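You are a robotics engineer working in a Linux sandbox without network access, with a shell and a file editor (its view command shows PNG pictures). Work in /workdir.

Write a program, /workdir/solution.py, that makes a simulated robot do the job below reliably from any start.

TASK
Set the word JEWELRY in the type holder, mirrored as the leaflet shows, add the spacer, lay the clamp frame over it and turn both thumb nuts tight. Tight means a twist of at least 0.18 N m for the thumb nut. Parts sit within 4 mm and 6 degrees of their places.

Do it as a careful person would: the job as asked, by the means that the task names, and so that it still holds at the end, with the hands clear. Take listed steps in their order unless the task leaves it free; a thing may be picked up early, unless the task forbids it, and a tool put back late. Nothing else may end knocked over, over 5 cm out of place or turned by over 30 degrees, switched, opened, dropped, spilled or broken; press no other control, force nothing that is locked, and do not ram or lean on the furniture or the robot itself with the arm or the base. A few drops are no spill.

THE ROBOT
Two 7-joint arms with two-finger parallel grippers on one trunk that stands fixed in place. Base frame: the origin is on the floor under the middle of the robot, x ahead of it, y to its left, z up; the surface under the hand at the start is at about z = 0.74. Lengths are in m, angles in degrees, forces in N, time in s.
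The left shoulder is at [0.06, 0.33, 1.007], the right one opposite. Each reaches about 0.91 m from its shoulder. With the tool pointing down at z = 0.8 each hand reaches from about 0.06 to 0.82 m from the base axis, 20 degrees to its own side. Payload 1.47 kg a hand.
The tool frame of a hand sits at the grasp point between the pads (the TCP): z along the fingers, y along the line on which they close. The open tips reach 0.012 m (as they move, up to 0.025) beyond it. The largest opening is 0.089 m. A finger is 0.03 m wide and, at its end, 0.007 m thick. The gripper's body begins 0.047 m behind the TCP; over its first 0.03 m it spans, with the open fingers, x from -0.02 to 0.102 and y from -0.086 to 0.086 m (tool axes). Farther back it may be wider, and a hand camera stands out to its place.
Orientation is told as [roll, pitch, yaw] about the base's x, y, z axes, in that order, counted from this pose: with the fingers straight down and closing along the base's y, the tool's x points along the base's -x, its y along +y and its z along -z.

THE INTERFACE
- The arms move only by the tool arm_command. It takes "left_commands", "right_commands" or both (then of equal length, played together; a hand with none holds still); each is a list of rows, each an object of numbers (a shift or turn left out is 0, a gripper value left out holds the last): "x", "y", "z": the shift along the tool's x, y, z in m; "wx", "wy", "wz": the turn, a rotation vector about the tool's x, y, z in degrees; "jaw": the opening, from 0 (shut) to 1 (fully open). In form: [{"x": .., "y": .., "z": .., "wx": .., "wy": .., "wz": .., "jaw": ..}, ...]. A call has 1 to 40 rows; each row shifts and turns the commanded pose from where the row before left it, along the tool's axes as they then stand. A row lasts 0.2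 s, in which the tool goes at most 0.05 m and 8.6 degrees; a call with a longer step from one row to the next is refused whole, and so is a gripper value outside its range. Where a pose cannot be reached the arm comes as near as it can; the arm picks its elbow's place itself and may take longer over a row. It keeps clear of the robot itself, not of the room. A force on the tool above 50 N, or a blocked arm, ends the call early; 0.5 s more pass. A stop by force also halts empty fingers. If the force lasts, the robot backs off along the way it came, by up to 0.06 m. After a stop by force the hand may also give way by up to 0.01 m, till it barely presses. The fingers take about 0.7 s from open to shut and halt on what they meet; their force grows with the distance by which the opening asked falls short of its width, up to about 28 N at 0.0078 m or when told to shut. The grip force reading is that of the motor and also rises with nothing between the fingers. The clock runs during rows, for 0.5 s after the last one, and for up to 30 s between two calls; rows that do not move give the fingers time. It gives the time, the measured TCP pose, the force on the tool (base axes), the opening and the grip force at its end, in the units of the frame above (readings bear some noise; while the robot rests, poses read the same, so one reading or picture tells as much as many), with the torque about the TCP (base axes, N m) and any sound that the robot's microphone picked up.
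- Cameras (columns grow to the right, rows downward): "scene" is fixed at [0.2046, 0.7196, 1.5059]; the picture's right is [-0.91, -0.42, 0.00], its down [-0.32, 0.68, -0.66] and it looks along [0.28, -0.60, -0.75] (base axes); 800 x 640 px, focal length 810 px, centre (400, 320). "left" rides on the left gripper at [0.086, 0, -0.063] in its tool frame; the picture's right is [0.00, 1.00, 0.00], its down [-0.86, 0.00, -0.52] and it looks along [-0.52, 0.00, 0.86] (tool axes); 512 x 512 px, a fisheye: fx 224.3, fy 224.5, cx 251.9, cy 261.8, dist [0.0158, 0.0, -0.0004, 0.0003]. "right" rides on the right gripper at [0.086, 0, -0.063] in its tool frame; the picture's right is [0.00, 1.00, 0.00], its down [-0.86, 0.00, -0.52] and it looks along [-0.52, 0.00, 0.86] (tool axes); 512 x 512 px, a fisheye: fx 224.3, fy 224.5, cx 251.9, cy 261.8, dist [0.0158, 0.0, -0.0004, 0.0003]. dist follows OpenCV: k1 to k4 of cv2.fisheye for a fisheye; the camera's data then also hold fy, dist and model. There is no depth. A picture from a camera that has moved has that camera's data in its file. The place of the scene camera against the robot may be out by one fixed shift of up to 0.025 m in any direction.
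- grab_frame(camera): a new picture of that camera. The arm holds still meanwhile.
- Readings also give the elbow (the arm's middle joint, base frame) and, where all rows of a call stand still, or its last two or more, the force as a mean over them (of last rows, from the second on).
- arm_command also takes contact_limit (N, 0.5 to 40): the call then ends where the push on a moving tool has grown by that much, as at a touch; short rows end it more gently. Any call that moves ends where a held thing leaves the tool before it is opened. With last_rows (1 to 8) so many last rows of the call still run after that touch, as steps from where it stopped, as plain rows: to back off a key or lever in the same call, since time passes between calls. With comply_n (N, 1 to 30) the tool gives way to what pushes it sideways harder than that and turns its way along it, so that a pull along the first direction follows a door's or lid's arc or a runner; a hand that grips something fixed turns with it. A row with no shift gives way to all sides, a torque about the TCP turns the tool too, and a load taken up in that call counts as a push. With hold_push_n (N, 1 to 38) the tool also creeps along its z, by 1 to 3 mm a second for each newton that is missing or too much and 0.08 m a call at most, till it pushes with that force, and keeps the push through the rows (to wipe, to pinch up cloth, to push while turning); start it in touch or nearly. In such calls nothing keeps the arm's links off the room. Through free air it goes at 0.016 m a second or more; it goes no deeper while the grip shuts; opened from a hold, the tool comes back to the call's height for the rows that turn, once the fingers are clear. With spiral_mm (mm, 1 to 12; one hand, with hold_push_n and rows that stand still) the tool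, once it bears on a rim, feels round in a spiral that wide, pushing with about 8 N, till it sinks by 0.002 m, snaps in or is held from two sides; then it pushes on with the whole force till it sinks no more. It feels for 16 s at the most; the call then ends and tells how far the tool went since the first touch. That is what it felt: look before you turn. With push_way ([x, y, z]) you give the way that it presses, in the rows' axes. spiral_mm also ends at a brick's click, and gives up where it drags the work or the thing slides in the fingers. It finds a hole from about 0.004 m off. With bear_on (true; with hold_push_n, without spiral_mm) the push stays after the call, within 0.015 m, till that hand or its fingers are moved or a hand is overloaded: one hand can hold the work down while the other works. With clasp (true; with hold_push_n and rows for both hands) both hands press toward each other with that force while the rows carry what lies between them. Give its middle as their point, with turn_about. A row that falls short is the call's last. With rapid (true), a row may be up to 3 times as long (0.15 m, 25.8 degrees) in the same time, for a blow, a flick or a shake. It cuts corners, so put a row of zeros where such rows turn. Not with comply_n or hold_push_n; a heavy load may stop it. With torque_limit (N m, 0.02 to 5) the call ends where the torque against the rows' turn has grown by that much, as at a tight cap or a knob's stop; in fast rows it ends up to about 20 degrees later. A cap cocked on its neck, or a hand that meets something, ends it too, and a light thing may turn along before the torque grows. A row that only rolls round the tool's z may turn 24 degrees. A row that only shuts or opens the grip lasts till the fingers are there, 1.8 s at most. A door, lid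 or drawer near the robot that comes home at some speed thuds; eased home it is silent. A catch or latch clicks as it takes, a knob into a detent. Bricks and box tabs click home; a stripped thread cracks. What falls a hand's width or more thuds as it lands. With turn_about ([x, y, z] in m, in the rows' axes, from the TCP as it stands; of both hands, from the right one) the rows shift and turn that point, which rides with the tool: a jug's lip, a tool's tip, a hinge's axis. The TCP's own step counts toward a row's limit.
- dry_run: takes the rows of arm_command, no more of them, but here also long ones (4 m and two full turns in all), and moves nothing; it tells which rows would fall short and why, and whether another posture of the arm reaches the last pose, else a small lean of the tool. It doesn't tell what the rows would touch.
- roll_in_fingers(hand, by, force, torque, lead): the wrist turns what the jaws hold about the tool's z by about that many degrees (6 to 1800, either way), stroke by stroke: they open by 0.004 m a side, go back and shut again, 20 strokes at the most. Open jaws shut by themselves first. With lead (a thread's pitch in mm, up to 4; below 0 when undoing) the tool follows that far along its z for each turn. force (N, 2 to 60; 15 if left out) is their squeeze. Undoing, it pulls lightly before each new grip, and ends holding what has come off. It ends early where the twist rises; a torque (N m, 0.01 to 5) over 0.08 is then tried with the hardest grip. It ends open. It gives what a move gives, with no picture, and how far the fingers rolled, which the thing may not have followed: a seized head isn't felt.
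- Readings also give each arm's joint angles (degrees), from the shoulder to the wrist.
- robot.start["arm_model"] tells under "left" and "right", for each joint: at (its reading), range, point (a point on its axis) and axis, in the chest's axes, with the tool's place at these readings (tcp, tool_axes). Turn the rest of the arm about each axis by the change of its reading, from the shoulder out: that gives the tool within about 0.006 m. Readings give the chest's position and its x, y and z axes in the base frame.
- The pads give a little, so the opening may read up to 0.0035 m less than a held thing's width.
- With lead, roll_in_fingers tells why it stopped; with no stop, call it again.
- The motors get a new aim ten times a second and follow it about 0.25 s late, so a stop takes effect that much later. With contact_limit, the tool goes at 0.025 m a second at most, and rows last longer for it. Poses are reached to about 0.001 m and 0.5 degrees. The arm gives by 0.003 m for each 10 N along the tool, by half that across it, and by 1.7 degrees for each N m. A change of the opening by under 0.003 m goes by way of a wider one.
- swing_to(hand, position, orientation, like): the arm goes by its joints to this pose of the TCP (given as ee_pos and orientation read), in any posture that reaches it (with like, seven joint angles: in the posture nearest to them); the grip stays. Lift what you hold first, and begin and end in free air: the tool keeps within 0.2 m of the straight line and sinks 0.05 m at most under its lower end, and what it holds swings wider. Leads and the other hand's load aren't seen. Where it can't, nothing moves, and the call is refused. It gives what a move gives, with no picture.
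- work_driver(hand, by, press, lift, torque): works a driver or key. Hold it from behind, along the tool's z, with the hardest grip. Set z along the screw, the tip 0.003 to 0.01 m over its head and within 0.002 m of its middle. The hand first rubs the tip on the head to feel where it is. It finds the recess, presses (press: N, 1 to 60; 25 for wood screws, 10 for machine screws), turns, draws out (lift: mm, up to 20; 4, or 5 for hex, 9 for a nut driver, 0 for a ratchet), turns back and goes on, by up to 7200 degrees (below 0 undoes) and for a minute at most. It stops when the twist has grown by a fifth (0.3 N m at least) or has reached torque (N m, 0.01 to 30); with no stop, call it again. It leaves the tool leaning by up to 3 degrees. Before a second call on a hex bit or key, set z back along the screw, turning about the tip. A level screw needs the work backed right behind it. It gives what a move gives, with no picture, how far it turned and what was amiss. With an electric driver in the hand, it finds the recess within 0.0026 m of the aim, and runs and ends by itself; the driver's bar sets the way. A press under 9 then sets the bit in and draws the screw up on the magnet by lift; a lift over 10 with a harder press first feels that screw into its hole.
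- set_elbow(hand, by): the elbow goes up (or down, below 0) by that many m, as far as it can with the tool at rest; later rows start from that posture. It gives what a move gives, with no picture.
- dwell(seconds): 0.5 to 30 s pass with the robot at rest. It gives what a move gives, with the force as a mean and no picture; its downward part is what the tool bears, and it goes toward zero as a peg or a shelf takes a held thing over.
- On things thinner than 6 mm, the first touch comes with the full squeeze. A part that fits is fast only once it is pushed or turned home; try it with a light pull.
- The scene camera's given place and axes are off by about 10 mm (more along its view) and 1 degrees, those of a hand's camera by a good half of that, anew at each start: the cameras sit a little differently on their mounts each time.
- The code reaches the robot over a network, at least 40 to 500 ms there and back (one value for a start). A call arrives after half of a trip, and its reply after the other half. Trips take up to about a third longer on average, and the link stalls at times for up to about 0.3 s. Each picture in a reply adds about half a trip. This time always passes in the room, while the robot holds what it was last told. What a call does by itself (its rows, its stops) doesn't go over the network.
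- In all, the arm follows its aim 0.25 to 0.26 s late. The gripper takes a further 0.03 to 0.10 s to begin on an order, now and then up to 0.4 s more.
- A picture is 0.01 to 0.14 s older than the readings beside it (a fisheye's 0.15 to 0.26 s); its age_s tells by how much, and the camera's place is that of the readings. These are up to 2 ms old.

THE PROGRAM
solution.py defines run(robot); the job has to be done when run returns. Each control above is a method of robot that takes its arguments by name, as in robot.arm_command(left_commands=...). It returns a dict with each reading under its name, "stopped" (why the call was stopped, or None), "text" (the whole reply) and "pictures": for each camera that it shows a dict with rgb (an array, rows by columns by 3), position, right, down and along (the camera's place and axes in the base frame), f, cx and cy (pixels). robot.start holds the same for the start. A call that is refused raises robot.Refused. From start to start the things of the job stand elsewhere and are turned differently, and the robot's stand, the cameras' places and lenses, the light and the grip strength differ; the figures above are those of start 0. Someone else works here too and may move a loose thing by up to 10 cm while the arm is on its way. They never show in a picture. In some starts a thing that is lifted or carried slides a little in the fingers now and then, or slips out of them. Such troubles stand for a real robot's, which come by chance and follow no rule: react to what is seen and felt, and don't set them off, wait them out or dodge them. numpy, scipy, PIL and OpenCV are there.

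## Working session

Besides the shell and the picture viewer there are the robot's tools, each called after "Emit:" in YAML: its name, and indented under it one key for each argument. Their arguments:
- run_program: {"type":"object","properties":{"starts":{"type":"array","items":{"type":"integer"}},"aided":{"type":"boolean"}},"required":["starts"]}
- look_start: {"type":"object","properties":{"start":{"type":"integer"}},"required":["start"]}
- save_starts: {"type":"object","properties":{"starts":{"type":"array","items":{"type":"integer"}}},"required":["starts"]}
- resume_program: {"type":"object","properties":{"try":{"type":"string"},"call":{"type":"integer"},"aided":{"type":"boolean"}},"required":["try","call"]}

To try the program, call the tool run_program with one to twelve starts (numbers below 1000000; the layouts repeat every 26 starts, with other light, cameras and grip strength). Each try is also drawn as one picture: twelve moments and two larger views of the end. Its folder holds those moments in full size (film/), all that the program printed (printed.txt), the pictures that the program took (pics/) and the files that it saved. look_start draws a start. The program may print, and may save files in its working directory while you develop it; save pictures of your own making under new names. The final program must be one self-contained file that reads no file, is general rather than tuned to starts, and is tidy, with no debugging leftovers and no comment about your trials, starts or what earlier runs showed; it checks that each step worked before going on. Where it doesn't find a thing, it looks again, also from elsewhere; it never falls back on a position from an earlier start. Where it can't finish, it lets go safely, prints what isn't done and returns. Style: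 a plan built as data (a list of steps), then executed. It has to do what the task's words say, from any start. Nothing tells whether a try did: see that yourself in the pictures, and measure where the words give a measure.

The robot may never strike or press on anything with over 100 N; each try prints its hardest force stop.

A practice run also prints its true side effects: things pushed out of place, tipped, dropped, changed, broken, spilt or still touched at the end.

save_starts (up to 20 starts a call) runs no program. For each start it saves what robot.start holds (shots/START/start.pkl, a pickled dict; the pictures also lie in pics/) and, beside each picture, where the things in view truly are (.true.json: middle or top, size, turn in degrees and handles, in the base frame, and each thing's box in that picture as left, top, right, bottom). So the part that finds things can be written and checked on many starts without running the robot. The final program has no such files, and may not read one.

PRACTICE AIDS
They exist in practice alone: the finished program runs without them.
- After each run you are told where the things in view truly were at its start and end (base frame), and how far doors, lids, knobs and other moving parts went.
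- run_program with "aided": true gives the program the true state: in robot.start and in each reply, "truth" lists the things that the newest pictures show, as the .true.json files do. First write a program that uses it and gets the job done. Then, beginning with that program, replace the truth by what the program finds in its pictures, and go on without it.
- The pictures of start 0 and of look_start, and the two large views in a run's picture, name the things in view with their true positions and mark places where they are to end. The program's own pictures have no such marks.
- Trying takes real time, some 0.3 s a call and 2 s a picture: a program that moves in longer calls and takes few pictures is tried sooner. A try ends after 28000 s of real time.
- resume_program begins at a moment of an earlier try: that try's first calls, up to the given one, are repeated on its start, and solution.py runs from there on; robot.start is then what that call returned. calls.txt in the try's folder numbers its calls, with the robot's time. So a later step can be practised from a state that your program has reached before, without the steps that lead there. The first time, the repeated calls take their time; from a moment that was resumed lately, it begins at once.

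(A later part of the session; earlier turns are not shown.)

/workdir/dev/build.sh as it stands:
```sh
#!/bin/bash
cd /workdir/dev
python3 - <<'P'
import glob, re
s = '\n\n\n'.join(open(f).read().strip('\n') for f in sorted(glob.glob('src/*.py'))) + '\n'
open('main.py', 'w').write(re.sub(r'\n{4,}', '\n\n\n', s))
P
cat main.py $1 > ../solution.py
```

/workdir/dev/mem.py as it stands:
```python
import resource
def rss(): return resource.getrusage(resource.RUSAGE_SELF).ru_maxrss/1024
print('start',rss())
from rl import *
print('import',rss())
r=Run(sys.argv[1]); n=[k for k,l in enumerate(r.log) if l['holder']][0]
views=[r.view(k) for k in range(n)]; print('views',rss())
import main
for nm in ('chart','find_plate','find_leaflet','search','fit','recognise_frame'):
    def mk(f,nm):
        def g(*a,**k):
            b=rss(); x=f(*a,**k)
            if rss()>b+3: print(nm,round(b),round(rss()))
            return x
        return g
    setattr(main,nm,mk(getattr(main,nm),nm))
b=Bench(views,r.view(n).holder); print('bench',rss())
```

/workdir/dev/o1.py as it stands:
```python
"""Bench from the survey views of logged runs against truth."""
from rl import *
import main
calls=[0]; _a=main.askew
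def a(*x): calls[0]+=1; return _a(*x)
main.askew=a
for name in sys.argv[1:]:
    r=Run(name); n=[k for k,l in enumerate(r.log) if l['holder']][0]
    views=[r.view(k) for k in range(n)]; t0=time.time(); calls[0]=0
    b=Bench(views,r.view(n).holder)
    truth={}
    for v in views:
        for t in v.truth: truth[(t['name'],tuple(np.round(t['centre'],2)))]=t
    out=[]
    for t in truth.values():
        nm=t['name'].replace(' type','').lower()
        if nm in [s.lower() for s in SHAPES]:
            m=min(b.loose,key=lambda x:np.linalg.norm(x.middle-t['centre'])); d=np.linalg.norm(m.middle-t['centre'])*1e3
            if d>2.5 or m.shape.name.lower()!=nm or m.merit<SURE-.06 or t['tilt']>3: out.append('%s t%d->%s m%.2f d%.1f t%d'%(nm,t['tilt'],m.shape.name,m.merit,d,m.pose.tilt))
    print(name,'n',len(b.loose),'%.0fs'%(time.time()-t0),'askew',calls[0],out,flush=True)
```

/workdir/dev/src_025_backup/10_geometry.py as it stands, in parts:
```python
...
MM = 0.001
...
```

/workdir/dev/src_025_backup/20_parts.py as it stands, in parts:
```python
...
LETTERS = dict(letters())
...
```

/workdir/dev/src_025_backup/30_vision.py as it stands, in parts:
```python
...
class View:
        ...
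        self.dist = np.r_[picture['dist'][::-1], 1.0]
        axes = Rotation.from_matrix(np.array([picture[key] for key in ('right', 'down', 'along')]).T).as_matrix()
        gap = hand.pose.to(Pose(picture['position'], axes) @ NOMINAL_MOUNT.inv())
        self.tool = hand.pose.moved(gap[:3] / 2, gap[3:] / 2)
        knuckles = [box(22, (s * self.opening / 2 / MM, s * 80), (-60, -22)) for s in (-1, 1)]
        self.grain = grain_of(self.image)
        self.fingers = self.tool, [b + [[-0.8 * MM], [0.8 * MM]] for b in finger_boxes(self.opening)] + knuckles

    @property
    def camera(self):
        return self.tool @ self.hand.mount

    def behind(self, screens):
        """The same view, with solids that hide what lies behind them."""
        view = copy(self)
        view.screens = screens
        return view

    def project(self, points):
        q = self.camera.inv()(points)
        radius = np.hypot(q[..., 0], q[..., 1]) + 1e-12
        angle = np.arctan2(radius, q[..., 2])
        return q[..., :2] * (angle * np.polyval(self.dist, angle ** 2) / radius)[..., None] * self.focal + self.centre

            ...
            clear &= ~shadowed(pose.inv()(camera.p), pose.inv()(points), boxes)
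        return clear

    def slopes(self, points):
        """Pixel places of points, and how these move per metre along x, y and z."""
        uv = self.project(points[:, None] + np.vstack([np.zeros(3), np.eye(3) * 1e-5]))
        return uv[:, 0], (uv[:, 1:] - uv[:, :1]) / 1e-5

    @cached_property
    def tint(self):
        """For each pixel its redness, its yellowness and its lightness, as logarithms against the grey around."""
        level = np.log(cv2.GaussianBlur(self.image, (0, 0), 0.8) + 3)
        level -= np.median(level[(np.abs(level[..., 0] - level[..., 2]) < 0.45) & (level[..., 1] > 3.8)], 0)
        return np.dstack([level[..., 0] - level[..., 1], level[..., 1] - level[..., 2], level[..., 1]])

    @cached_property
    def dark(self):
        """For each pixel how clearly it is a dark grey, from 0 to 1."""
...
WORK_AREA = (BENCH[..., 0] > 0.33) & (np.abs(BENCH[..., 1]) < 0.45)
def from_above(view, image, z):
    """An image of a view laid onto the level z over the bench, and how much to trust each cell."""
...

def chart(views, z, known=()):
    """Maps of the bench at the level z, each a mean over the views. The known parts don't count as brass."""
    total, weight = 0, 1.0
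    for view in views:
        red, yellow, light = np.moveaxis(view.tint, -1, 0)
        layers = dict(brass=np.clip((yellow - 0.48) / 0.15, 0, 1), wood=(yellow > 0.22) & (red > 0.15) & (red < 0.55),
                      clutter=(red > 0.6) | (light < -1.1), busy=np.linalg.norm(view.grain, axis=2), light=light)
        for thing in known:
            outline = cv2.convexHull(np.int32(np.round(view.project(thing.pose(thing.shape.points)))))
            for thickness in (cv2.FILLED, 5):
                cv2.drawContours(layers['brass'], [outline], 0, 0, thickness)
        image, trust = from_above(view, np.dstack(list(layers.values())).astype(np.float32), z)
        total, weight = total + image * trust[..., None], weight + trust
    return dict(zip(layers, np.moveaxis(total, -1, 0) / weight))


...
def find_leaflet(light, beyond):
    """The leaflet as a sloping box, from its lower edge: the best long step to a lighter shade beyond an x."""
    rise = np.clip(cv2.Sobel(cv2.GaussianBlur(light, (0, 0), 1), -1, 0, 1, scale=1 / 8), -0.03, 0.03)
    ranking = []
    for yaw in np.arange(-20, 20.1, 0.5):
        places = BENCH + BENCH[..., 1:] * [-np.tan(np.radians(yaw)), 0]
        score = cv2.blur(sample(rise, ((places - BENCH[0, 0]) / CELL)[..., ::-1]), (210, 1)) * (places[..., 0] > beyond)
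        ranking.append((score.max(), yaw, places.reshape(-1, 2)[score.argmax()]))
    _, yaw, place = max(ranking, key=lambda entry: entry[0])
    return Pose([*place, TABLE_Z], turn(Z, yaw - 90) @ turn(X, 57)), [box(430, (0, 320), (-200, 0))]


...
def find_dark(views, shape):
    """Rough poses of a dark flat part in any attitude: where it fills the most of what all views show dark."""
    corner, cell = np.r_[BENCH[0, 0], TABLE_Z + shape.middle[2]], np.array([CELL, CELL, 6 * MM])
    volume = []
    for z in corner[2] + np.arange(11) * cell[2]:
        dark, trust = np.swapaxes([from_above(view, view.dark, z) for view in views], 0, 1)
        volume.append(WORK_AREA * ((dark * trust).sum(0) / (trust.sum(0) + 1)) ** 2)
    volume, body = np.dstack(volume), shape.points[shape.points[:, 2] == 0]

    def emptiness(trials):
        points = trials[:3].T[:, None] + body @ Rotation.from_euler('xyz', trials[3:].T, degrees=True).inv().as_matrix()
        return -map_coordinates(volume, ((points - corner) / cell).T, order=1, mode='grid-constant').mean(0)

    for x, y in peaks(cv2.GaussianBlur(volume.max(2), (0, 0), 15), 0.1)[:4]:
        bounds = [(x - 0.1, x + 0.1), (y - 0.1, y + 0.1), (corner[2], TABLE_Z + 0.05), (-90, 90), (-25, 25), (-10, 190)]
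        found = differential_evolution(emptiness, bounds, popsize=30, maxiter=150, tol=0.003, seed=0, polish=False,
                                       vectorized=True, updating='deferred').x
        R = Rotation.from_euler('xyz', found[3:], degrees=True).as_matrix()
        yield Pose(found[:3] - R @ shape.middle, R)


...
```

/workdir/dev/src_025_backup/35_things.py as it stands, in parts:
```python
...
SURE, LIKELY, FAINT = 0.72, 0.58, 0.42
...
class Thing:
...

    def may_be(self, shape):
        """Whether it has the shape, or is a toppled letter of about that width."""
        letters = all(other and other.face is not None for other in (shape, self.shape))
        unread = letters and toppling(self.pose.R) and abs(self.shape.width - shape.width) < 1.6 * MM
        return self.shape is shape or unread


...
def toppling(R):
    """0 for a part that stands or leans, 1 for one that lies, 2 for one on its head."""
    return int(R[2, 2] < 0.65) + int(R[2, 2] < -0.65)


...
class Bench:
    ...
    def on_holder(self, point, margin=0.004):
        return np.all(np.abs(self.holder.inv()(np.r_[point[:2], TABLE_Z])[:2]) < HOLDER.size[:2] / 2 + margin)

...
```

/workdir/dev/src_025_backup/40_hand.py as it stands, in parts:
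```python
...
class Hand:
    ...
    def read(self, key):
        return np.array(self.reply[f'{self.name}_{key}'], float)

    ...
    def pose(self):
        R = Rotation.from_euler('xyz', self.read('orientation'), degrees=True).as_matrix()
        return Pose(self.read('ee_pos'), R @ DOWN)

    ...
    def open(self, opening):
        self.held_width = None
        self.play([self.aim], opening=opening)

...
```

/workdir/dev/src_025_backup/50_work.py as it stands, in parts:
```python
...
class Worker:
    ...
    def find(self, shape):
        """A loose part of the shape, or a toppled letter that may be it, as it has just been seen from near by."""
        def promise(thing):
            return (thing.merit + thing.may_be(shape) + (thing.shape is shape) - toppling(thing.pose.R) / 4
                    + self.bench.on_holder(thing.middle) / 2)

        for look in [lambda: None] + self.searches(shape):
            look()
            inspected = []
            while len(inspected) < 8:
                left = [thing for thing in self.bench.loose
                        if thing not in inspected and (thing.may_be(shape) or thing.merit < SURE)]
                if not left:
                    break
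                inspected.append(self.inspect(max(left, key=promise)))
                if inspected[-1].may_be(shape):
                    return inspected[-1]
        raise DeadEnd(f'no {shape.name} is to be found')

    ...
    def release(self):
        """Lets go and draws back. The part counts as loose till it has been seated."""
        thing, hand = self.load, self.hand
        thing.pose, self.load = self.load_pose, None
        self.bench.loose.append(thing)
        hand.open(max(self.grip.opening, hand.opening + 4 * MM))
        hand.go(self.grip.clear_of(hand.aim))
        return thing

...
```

View /tmp/a.png

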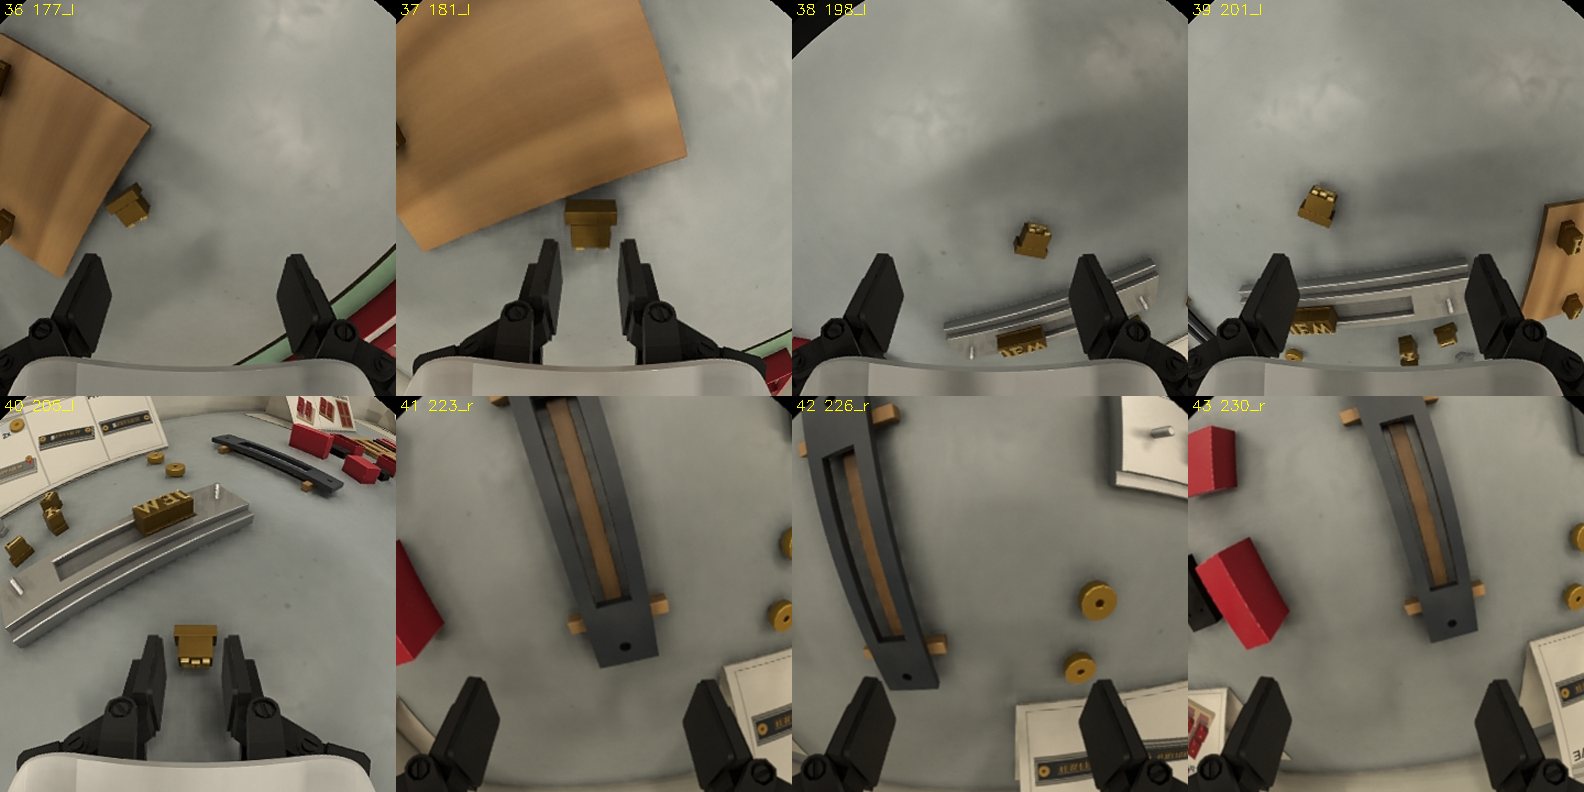

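```bash
cd /workdir/dev; export OMP_NUM_THREADS=1; python3 - <<'E'
def sub(p,old,new):
    s=open(p).read(); assert s.count(old)==1,(p,old); open(p,'w').write(s.replace(old,new))
sub('src/30_vision.py',"places.reshape(-1, 2)[score.argmax()]))","tuple(places.reshape(-1, 2)[score.argmax()])))")
sub('src/35_things.py','''    def may_be(self, shape):
        """Whether it has the shape, or is a toppled letter of about that width."""
        letters = all(other and other.face is not None for other in (shape, self.shape))
        unread = letters and toppling(self.pose.R) and abs(self.shape.width - shape.width) < 1.6 * MM
        return self.shape is shape or unread
''','''    def is_akin(self, shape):
        """Whether it has the shape, or both are letters."""
        return self.shape is shape or all(other in LETTERS.values() for other in (shape, self.shape))

    def may_be(self, shape):
        """Whether it has the shape, or is a letter like it that lies so that it cannot be read."""
        return self.shape is shape or (self.is_akin(shape) and toppling(self.pose.R) > 0)
''')
sub('src/50_work.py','''        """A loose part of the shape, or a toppled letter that may be it, as it has just been seen from near by."""
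        def promise(thing):
            return (thing.merit + thing.may_be(shape) + (thing.shape is shape) - toppling(thing.pose.R) / 4
                    + self.bench.on_holder(thing.middle) / 2)
''','''        """A loose part of the shape, or a toppled letter that may be it, as it has just been seen from near by.

        Failing these, doubtful parts and other letters are read anew, and then the search widens.
        """
        def promise(thing):
            belief = 2 + thing.merit if thing.shape is shape else 1 - thing.merit
            return (belief + thing.may_be(shape) - abs(thing.shape.size[0] - shape.size[0]) / (8 * MM)
                    - toppling(thing.pose.R) / 4 + self.bench.on_holder(thing.middle) / 2)
''')
sub('src/50_work.py',"while len(inspected) < 8:","while len(inspected) < 12:")
sub('src/50_work.py',"(thing.may_be(shape) or thing.merit < SURE)]","(thing.is_akin(shape) or thing.merit < SURE)]")
sub('src/50_work.py','''        thing.pose, self.load = self.load_pose, None
''','''        thing.pose, thing.merit, self.load = self.load_pose, min(thing.merit, LIKELY), None
''')
E
./build.sh; python3 mem.py 019_start16; grep -n "merit" src/50_work.py src/35_things.py | grep -n "SURE\|LIKELY"
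```

```text
start 10.64453125
import 99.828125
views 222.69921875
chart 228 312
chart 312 321
recognise_frame 321 425
bench 424.6875
1:src/50_work.py:137:        if seen.merit < LIKELY:
3:src/50_work.py:156:                        if thing not in inspected and (thing.is_akin(shape) or thing.merit < SURE)]
4:src/50_work.py:251:        thing.pose, thing.merit, self.load = self.load_pose, min(thing.merit, LIKELY), None
10:src/35_things.py:100:        if best(found).merit > SURE:
12:src/35_things.py:164:        return all(thing.shape is not shape or thing.merit < SURE for thing in self.things)
16:src/35_things.py:222:            if thing.shape and self.recognise(views, thing.middle, shape is not SPACER, LIKELY).merit > SURE:
17:src/35_things.py:230:                if judge(self.screen(seeing, thing.middle, thing), thing.shape, thing.pose, STILL).merit < LIKELY:
```

```bash
cd /workdir/dev; export OMP_NUM_THREADS=1; python3 - <<'E'
def sub(p,old,new):
    s=open(p).read(); assert s.count(old)==1,(p,old); open(p,'w').write(s.replace(old,new))
sub('src/30_vision.py','''def chart(views, z, known=()):
    """Maps of the bench at the level z, each a mean over the views. The known parts don't count as brass."""
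    total, weight = 0, 1.0
    for view in views:
        red, yellow, light = np.moveaxis(view.tint, -1, 0)
        layers = dict(brass=np.clip((yellow - 0.48) / 0.15, 0, 1), wood=(yellow > 0.22) & (red > 0.15) & (red < 0.55),
                      clutter=(red > 0.6) | (light < -1.1), busy=np.linalg.norm(view.grain, axis=2), light=light)
        for thing in known:
            outline = cv2.convexHull(np.int32(np.round(view.project(thing.pose(thing.shape.points)))))
            for thickness in (cv2.FILLED, 5):
                cv2.drawContours(layers['brass'], [outline], 0, 0, thickness)
        image, trust = from_above(view, np.dstack(list(layers.values())).astype(np.float32), z)
        total, weight = total + image * trust[..., None], weight + trust
    return dict(zip(layers, np.moveaxis(total, -1, 0) / weight))
''','''def blend(views, z, layers_of):
    """Maps of the bench at the level z, by name: the means of the images that `layers_of` makes of each view."""
    total, weight = 0, 1.0
    for view in views:
        layers = layers_of(view)
        image, trust = from_above(view, np.dstack(list(layers.values())).astype(np.float32), z)
        total, weight = total + image * trust[..., None], weight + trust
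    return dict(zip(layers, np.moveaxis(total, -1, 0) / weight))


def chart(views, z, known=()):
    """Maps of the colours and edges on the bench at the level z. The known parts don't count as brass."""
    def layers_of(view):
        red, yellow, light = np.moveaxis(view.tint, -1, 0)
        brass = np.clip((yellow - 0.48) / 0.15, 0, 1)
        for thing in known:
            outline = cv2.convexHull(np.int32(np.round(view.project(thing.pose(thing.shape.points)))))
            for thickness in (cv2.FILLED, 5):
                cv2.drawContours(brass, [outline], 0, 0, thickness)
        return dict(brass=brass, wood=(yellow > 0.22) & (red > 0.15) & (red < 0.55), light=light,
                    clutter=(red > 0.6) | (light < -1.1), busy=np.linalg.norm(view.grain, axis=2))

    return blend(views, z, layers_of)
''')
sub('src/30_vision.py','''    volume = []
    for z in corner[2] + np.arange(11) * cell[2]:
        dark, trust = np.swapaxes([from_above(view, view.dark, z) for view in views], 0, 1)
        volume.append(WORK_AREA * ((dark * trust).sum(0) / (trust.sum(0) + 1)) ** 2)
    volume, body = np.dstack(volume), shape.points[shape.points[:, 2] == 0]
''','''    volume = np.dstack([WORK_AREA * blend(views, z, lambda view: dict(dark=view.dark))['dark'] ** 2
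                        for z in corner[2] + np.arange(11) * cell[2]])
    body = shape.points[shape.points[:, 2] == 0]
''')
sub('src/30_vision.py','''    @cached_property
    def dark(self):''','''    @property
    def dark(self):''')
E
./build.sh; time python3 mem.py 019_start16; python3 f6.py; python3 o1.py 019_start24 013_start6
```

```text
start 10.59765625
import 99.625
views 222.42578125
chart 227 311
chart 311 320
chart 320 331
bench 330.67578125
019_start22 [-0.  -0.2  0. ] 1.0526984083667061 0.0 4.1s
['check_holder', 'look_at', 'look_at']
019_start22 [0. 0. 0.] 1.0629398108706336 0.0 8.0s
019_start23 [-0.1 -0.1  0.2] 0.9751671616438465 15.658994378699381 3.8s
['survey', 'survey', 'survey']
019_start23 [-0.2 -0.2  0.3] 0.9617744540609245 15.393743613634651 7.2s
019_start24 [-0.4 -0.5  0.8] 1.0063569674430692 44.88235532812915 3.6s
['check_holder', 'look_at', 'look_at']
019_start24 [  0.7 -14.4  -5.9] 0.7054734696040964 43.24879103279274 8.1s
019_start16 [('spacer', array([584.73,  46.34, 789.55]), np.float64(0.9341252491668388), np.float64(1.2074182697257333e-06))] 35.3s
019_start21 [('spacer', array([535.33,  45.42, 789.55]), np.float64(0.8326162894308846), np.float64(8.537736462515939e-07))] 35.5s
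019_start24 n 14 63s askew 5 []
013_start6 n 13 66s askew 7 ['letter l t90->letter L m0.83 d0.7 t90']
real	0m55.180s
user	0m54.147s
sys	0m1.753s
```

```bash
cd /workdir/dev; export OMP_NUM_THREADS=1; ps aux --sort=-%cpu | head -5 | cut -c1-150; python3 -m cProfile -s cumtime o1.py 019_start24 | head -40 | cut -c1-140
```

```text
USER       PID %CPU %MEM    VSZ   RSS TTY      STAT START   TIME COMMAND
root      7898  0.5  0.0      0     0 ?        I    03:31   0:13 [kdamond.0]
root         1  0.3  0.3  66700 14456 ?        S<Ll Dec22   3:09 /process_api --firecracker-init --addr 0.0.0.0:2024 --max-ws-buffer-size 32768 --bloc
root     12928  0.0  0.0      0     0 ?        I    03:40   0:01 [kworker/1:3-mm_percpu_wq]
019_start24 n 14 69s askew 5 []
         11350251 function calls (11333265 primitive calls) in 70.535 seconds

   Ordered by: cumulative time

   ncalls  tottime  percall  cumtime  percall filename:lineno(function)
    529/1    0.005    0.000   70.536   70.536 {built-in method builtins.exec}
        1    0.002    0.002   70.536   70.536 o1.py:1(<module>)
        1    0.000    0.000   69.043   69.043 main.py:834(__init__)
        1    0.001    0.001   65.445   65.445 main.py:897(note)
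       17    0.000    0.000   35.455    2.086 main.py:889(recognise)
       17    0.001    0.000   35.350    2.079 main.py:797(recognise)
      136    0.116    0.001   31.345    0.230 main.py:519(search)
       10    0.000    0.000   27.199    2.720 main.py:803(<genexpr>)
        5    0.005    0.001   27.199    5.440 o1.py:5(a)
        5    0.014    0.003   27.195    5.439 main.py:765(askew)
        1    0.001    0.001   24.029   24.029 main.py:810(recognise_frame)
    21478    6.050    0.000   21.270    0.001 main.py:450(match)
    95209    1.894    0.000   15.699    0.000 main.py:91(shadowed)
    37567    1.005    0.000   14.977    0.000 main.py:418(sees)
    35391    0.568    0.000   14.636    0.000 main.py:216(seen)
   439177   14.614    0.000   14.614    0.000 {method 'reduce' of 'numpy.ufunc' objects}
      746    0.171    0.000   14.257    0.019 main.py:503(fit)
       15    0.172    0.011   11.948    0.797 main.py:564(blend)
      380    0.165    0.000   11.462    0.030 main.py:554(from_above)
        5    0.002    0.000   10.565    2.113 main.py:649(find_dark)
    59027    0.480    0.000    9.255    0.000 main.py:369(sample)
      110    0.008    0.000    8.087    0.074 main.py:756(at_rest)
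      276    0.007    0.000    7.203    0.026 main.py:748(judge)
    59027    6.883    0.000    6.883    0.000 {remap}
      122    0.002    0.000    6.714    0.055 main.py:801(<genexpr>)
    11836    1.521    0.000    6.680    0.001 main.py:457(measure)
    35494    3.331    0.000    5.852    0.000 main.py:412(project)
    66628    0.042    0.000    5.532    0.000 einsumfunc.py:1057(einsum)
    66628    5.490    0.000    5.490    0.000 {built-in method numpy._core._multiarray_umath.c_einsum}
5995/5885    0.007    0.000    5.150    0.001 {built-in method builtins.max}
  359/337    0.001    0.000    5.141    0.015 main.py:744(best)
   103642    0.076    0.000    4.758    0.000 {method 'max' of 'numpy.ndarray' objects}
   103642    0.039    0.000    4.682    0.000 _methods.py:41(_amax)
   102286    0.066    0.000    4.667    0.000 {method 'min' of 'numpy.ndarray' objects}
```

```bash
cd /workdir/dev; rm -rf src_025_backup; cp -r src src_026_backup; ./build.sh t_log.py; cat rs.sh last.py
```

```text
#!/bin/bash
grep -vE "settled|felt|picked|roll|STEP| hold |RESTAGE|checked|WIDE LOOK|slipped out" /workdir/runs/$1/log.txt | sed 's/ J\[.*//' | cut -c1-${2:-150}
import sys, glob, cv2, numpy as np
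ims=[]
for d in sorted(glob.glob(f'/workdir/runs/{sys.argv[1]}_start*')):
    ps=sorted(glob.glob(d+'/pics/*.png'), key=lambda p:int(p.split('/')[-1].split('_')[0]))
    im=cv2.imread(ps[-1])[40:330,60:450]
    im=cv2.resize(im,None,fx=1.5,fy=1.5,interpolation=cv2.INTER_CUBIC)
    cv2.putText(im,d.split('_')[-1],(5,20),0,0.7,(0,255,255),2); ims.append(im)
while len(ims)%2: ims.append(ims[0]*0)
cv2.imwrite('/tmp/a.png',np.vstack([np.hstack(ims[i:i+2]) for i in range(0,len(ims),2)]))
```

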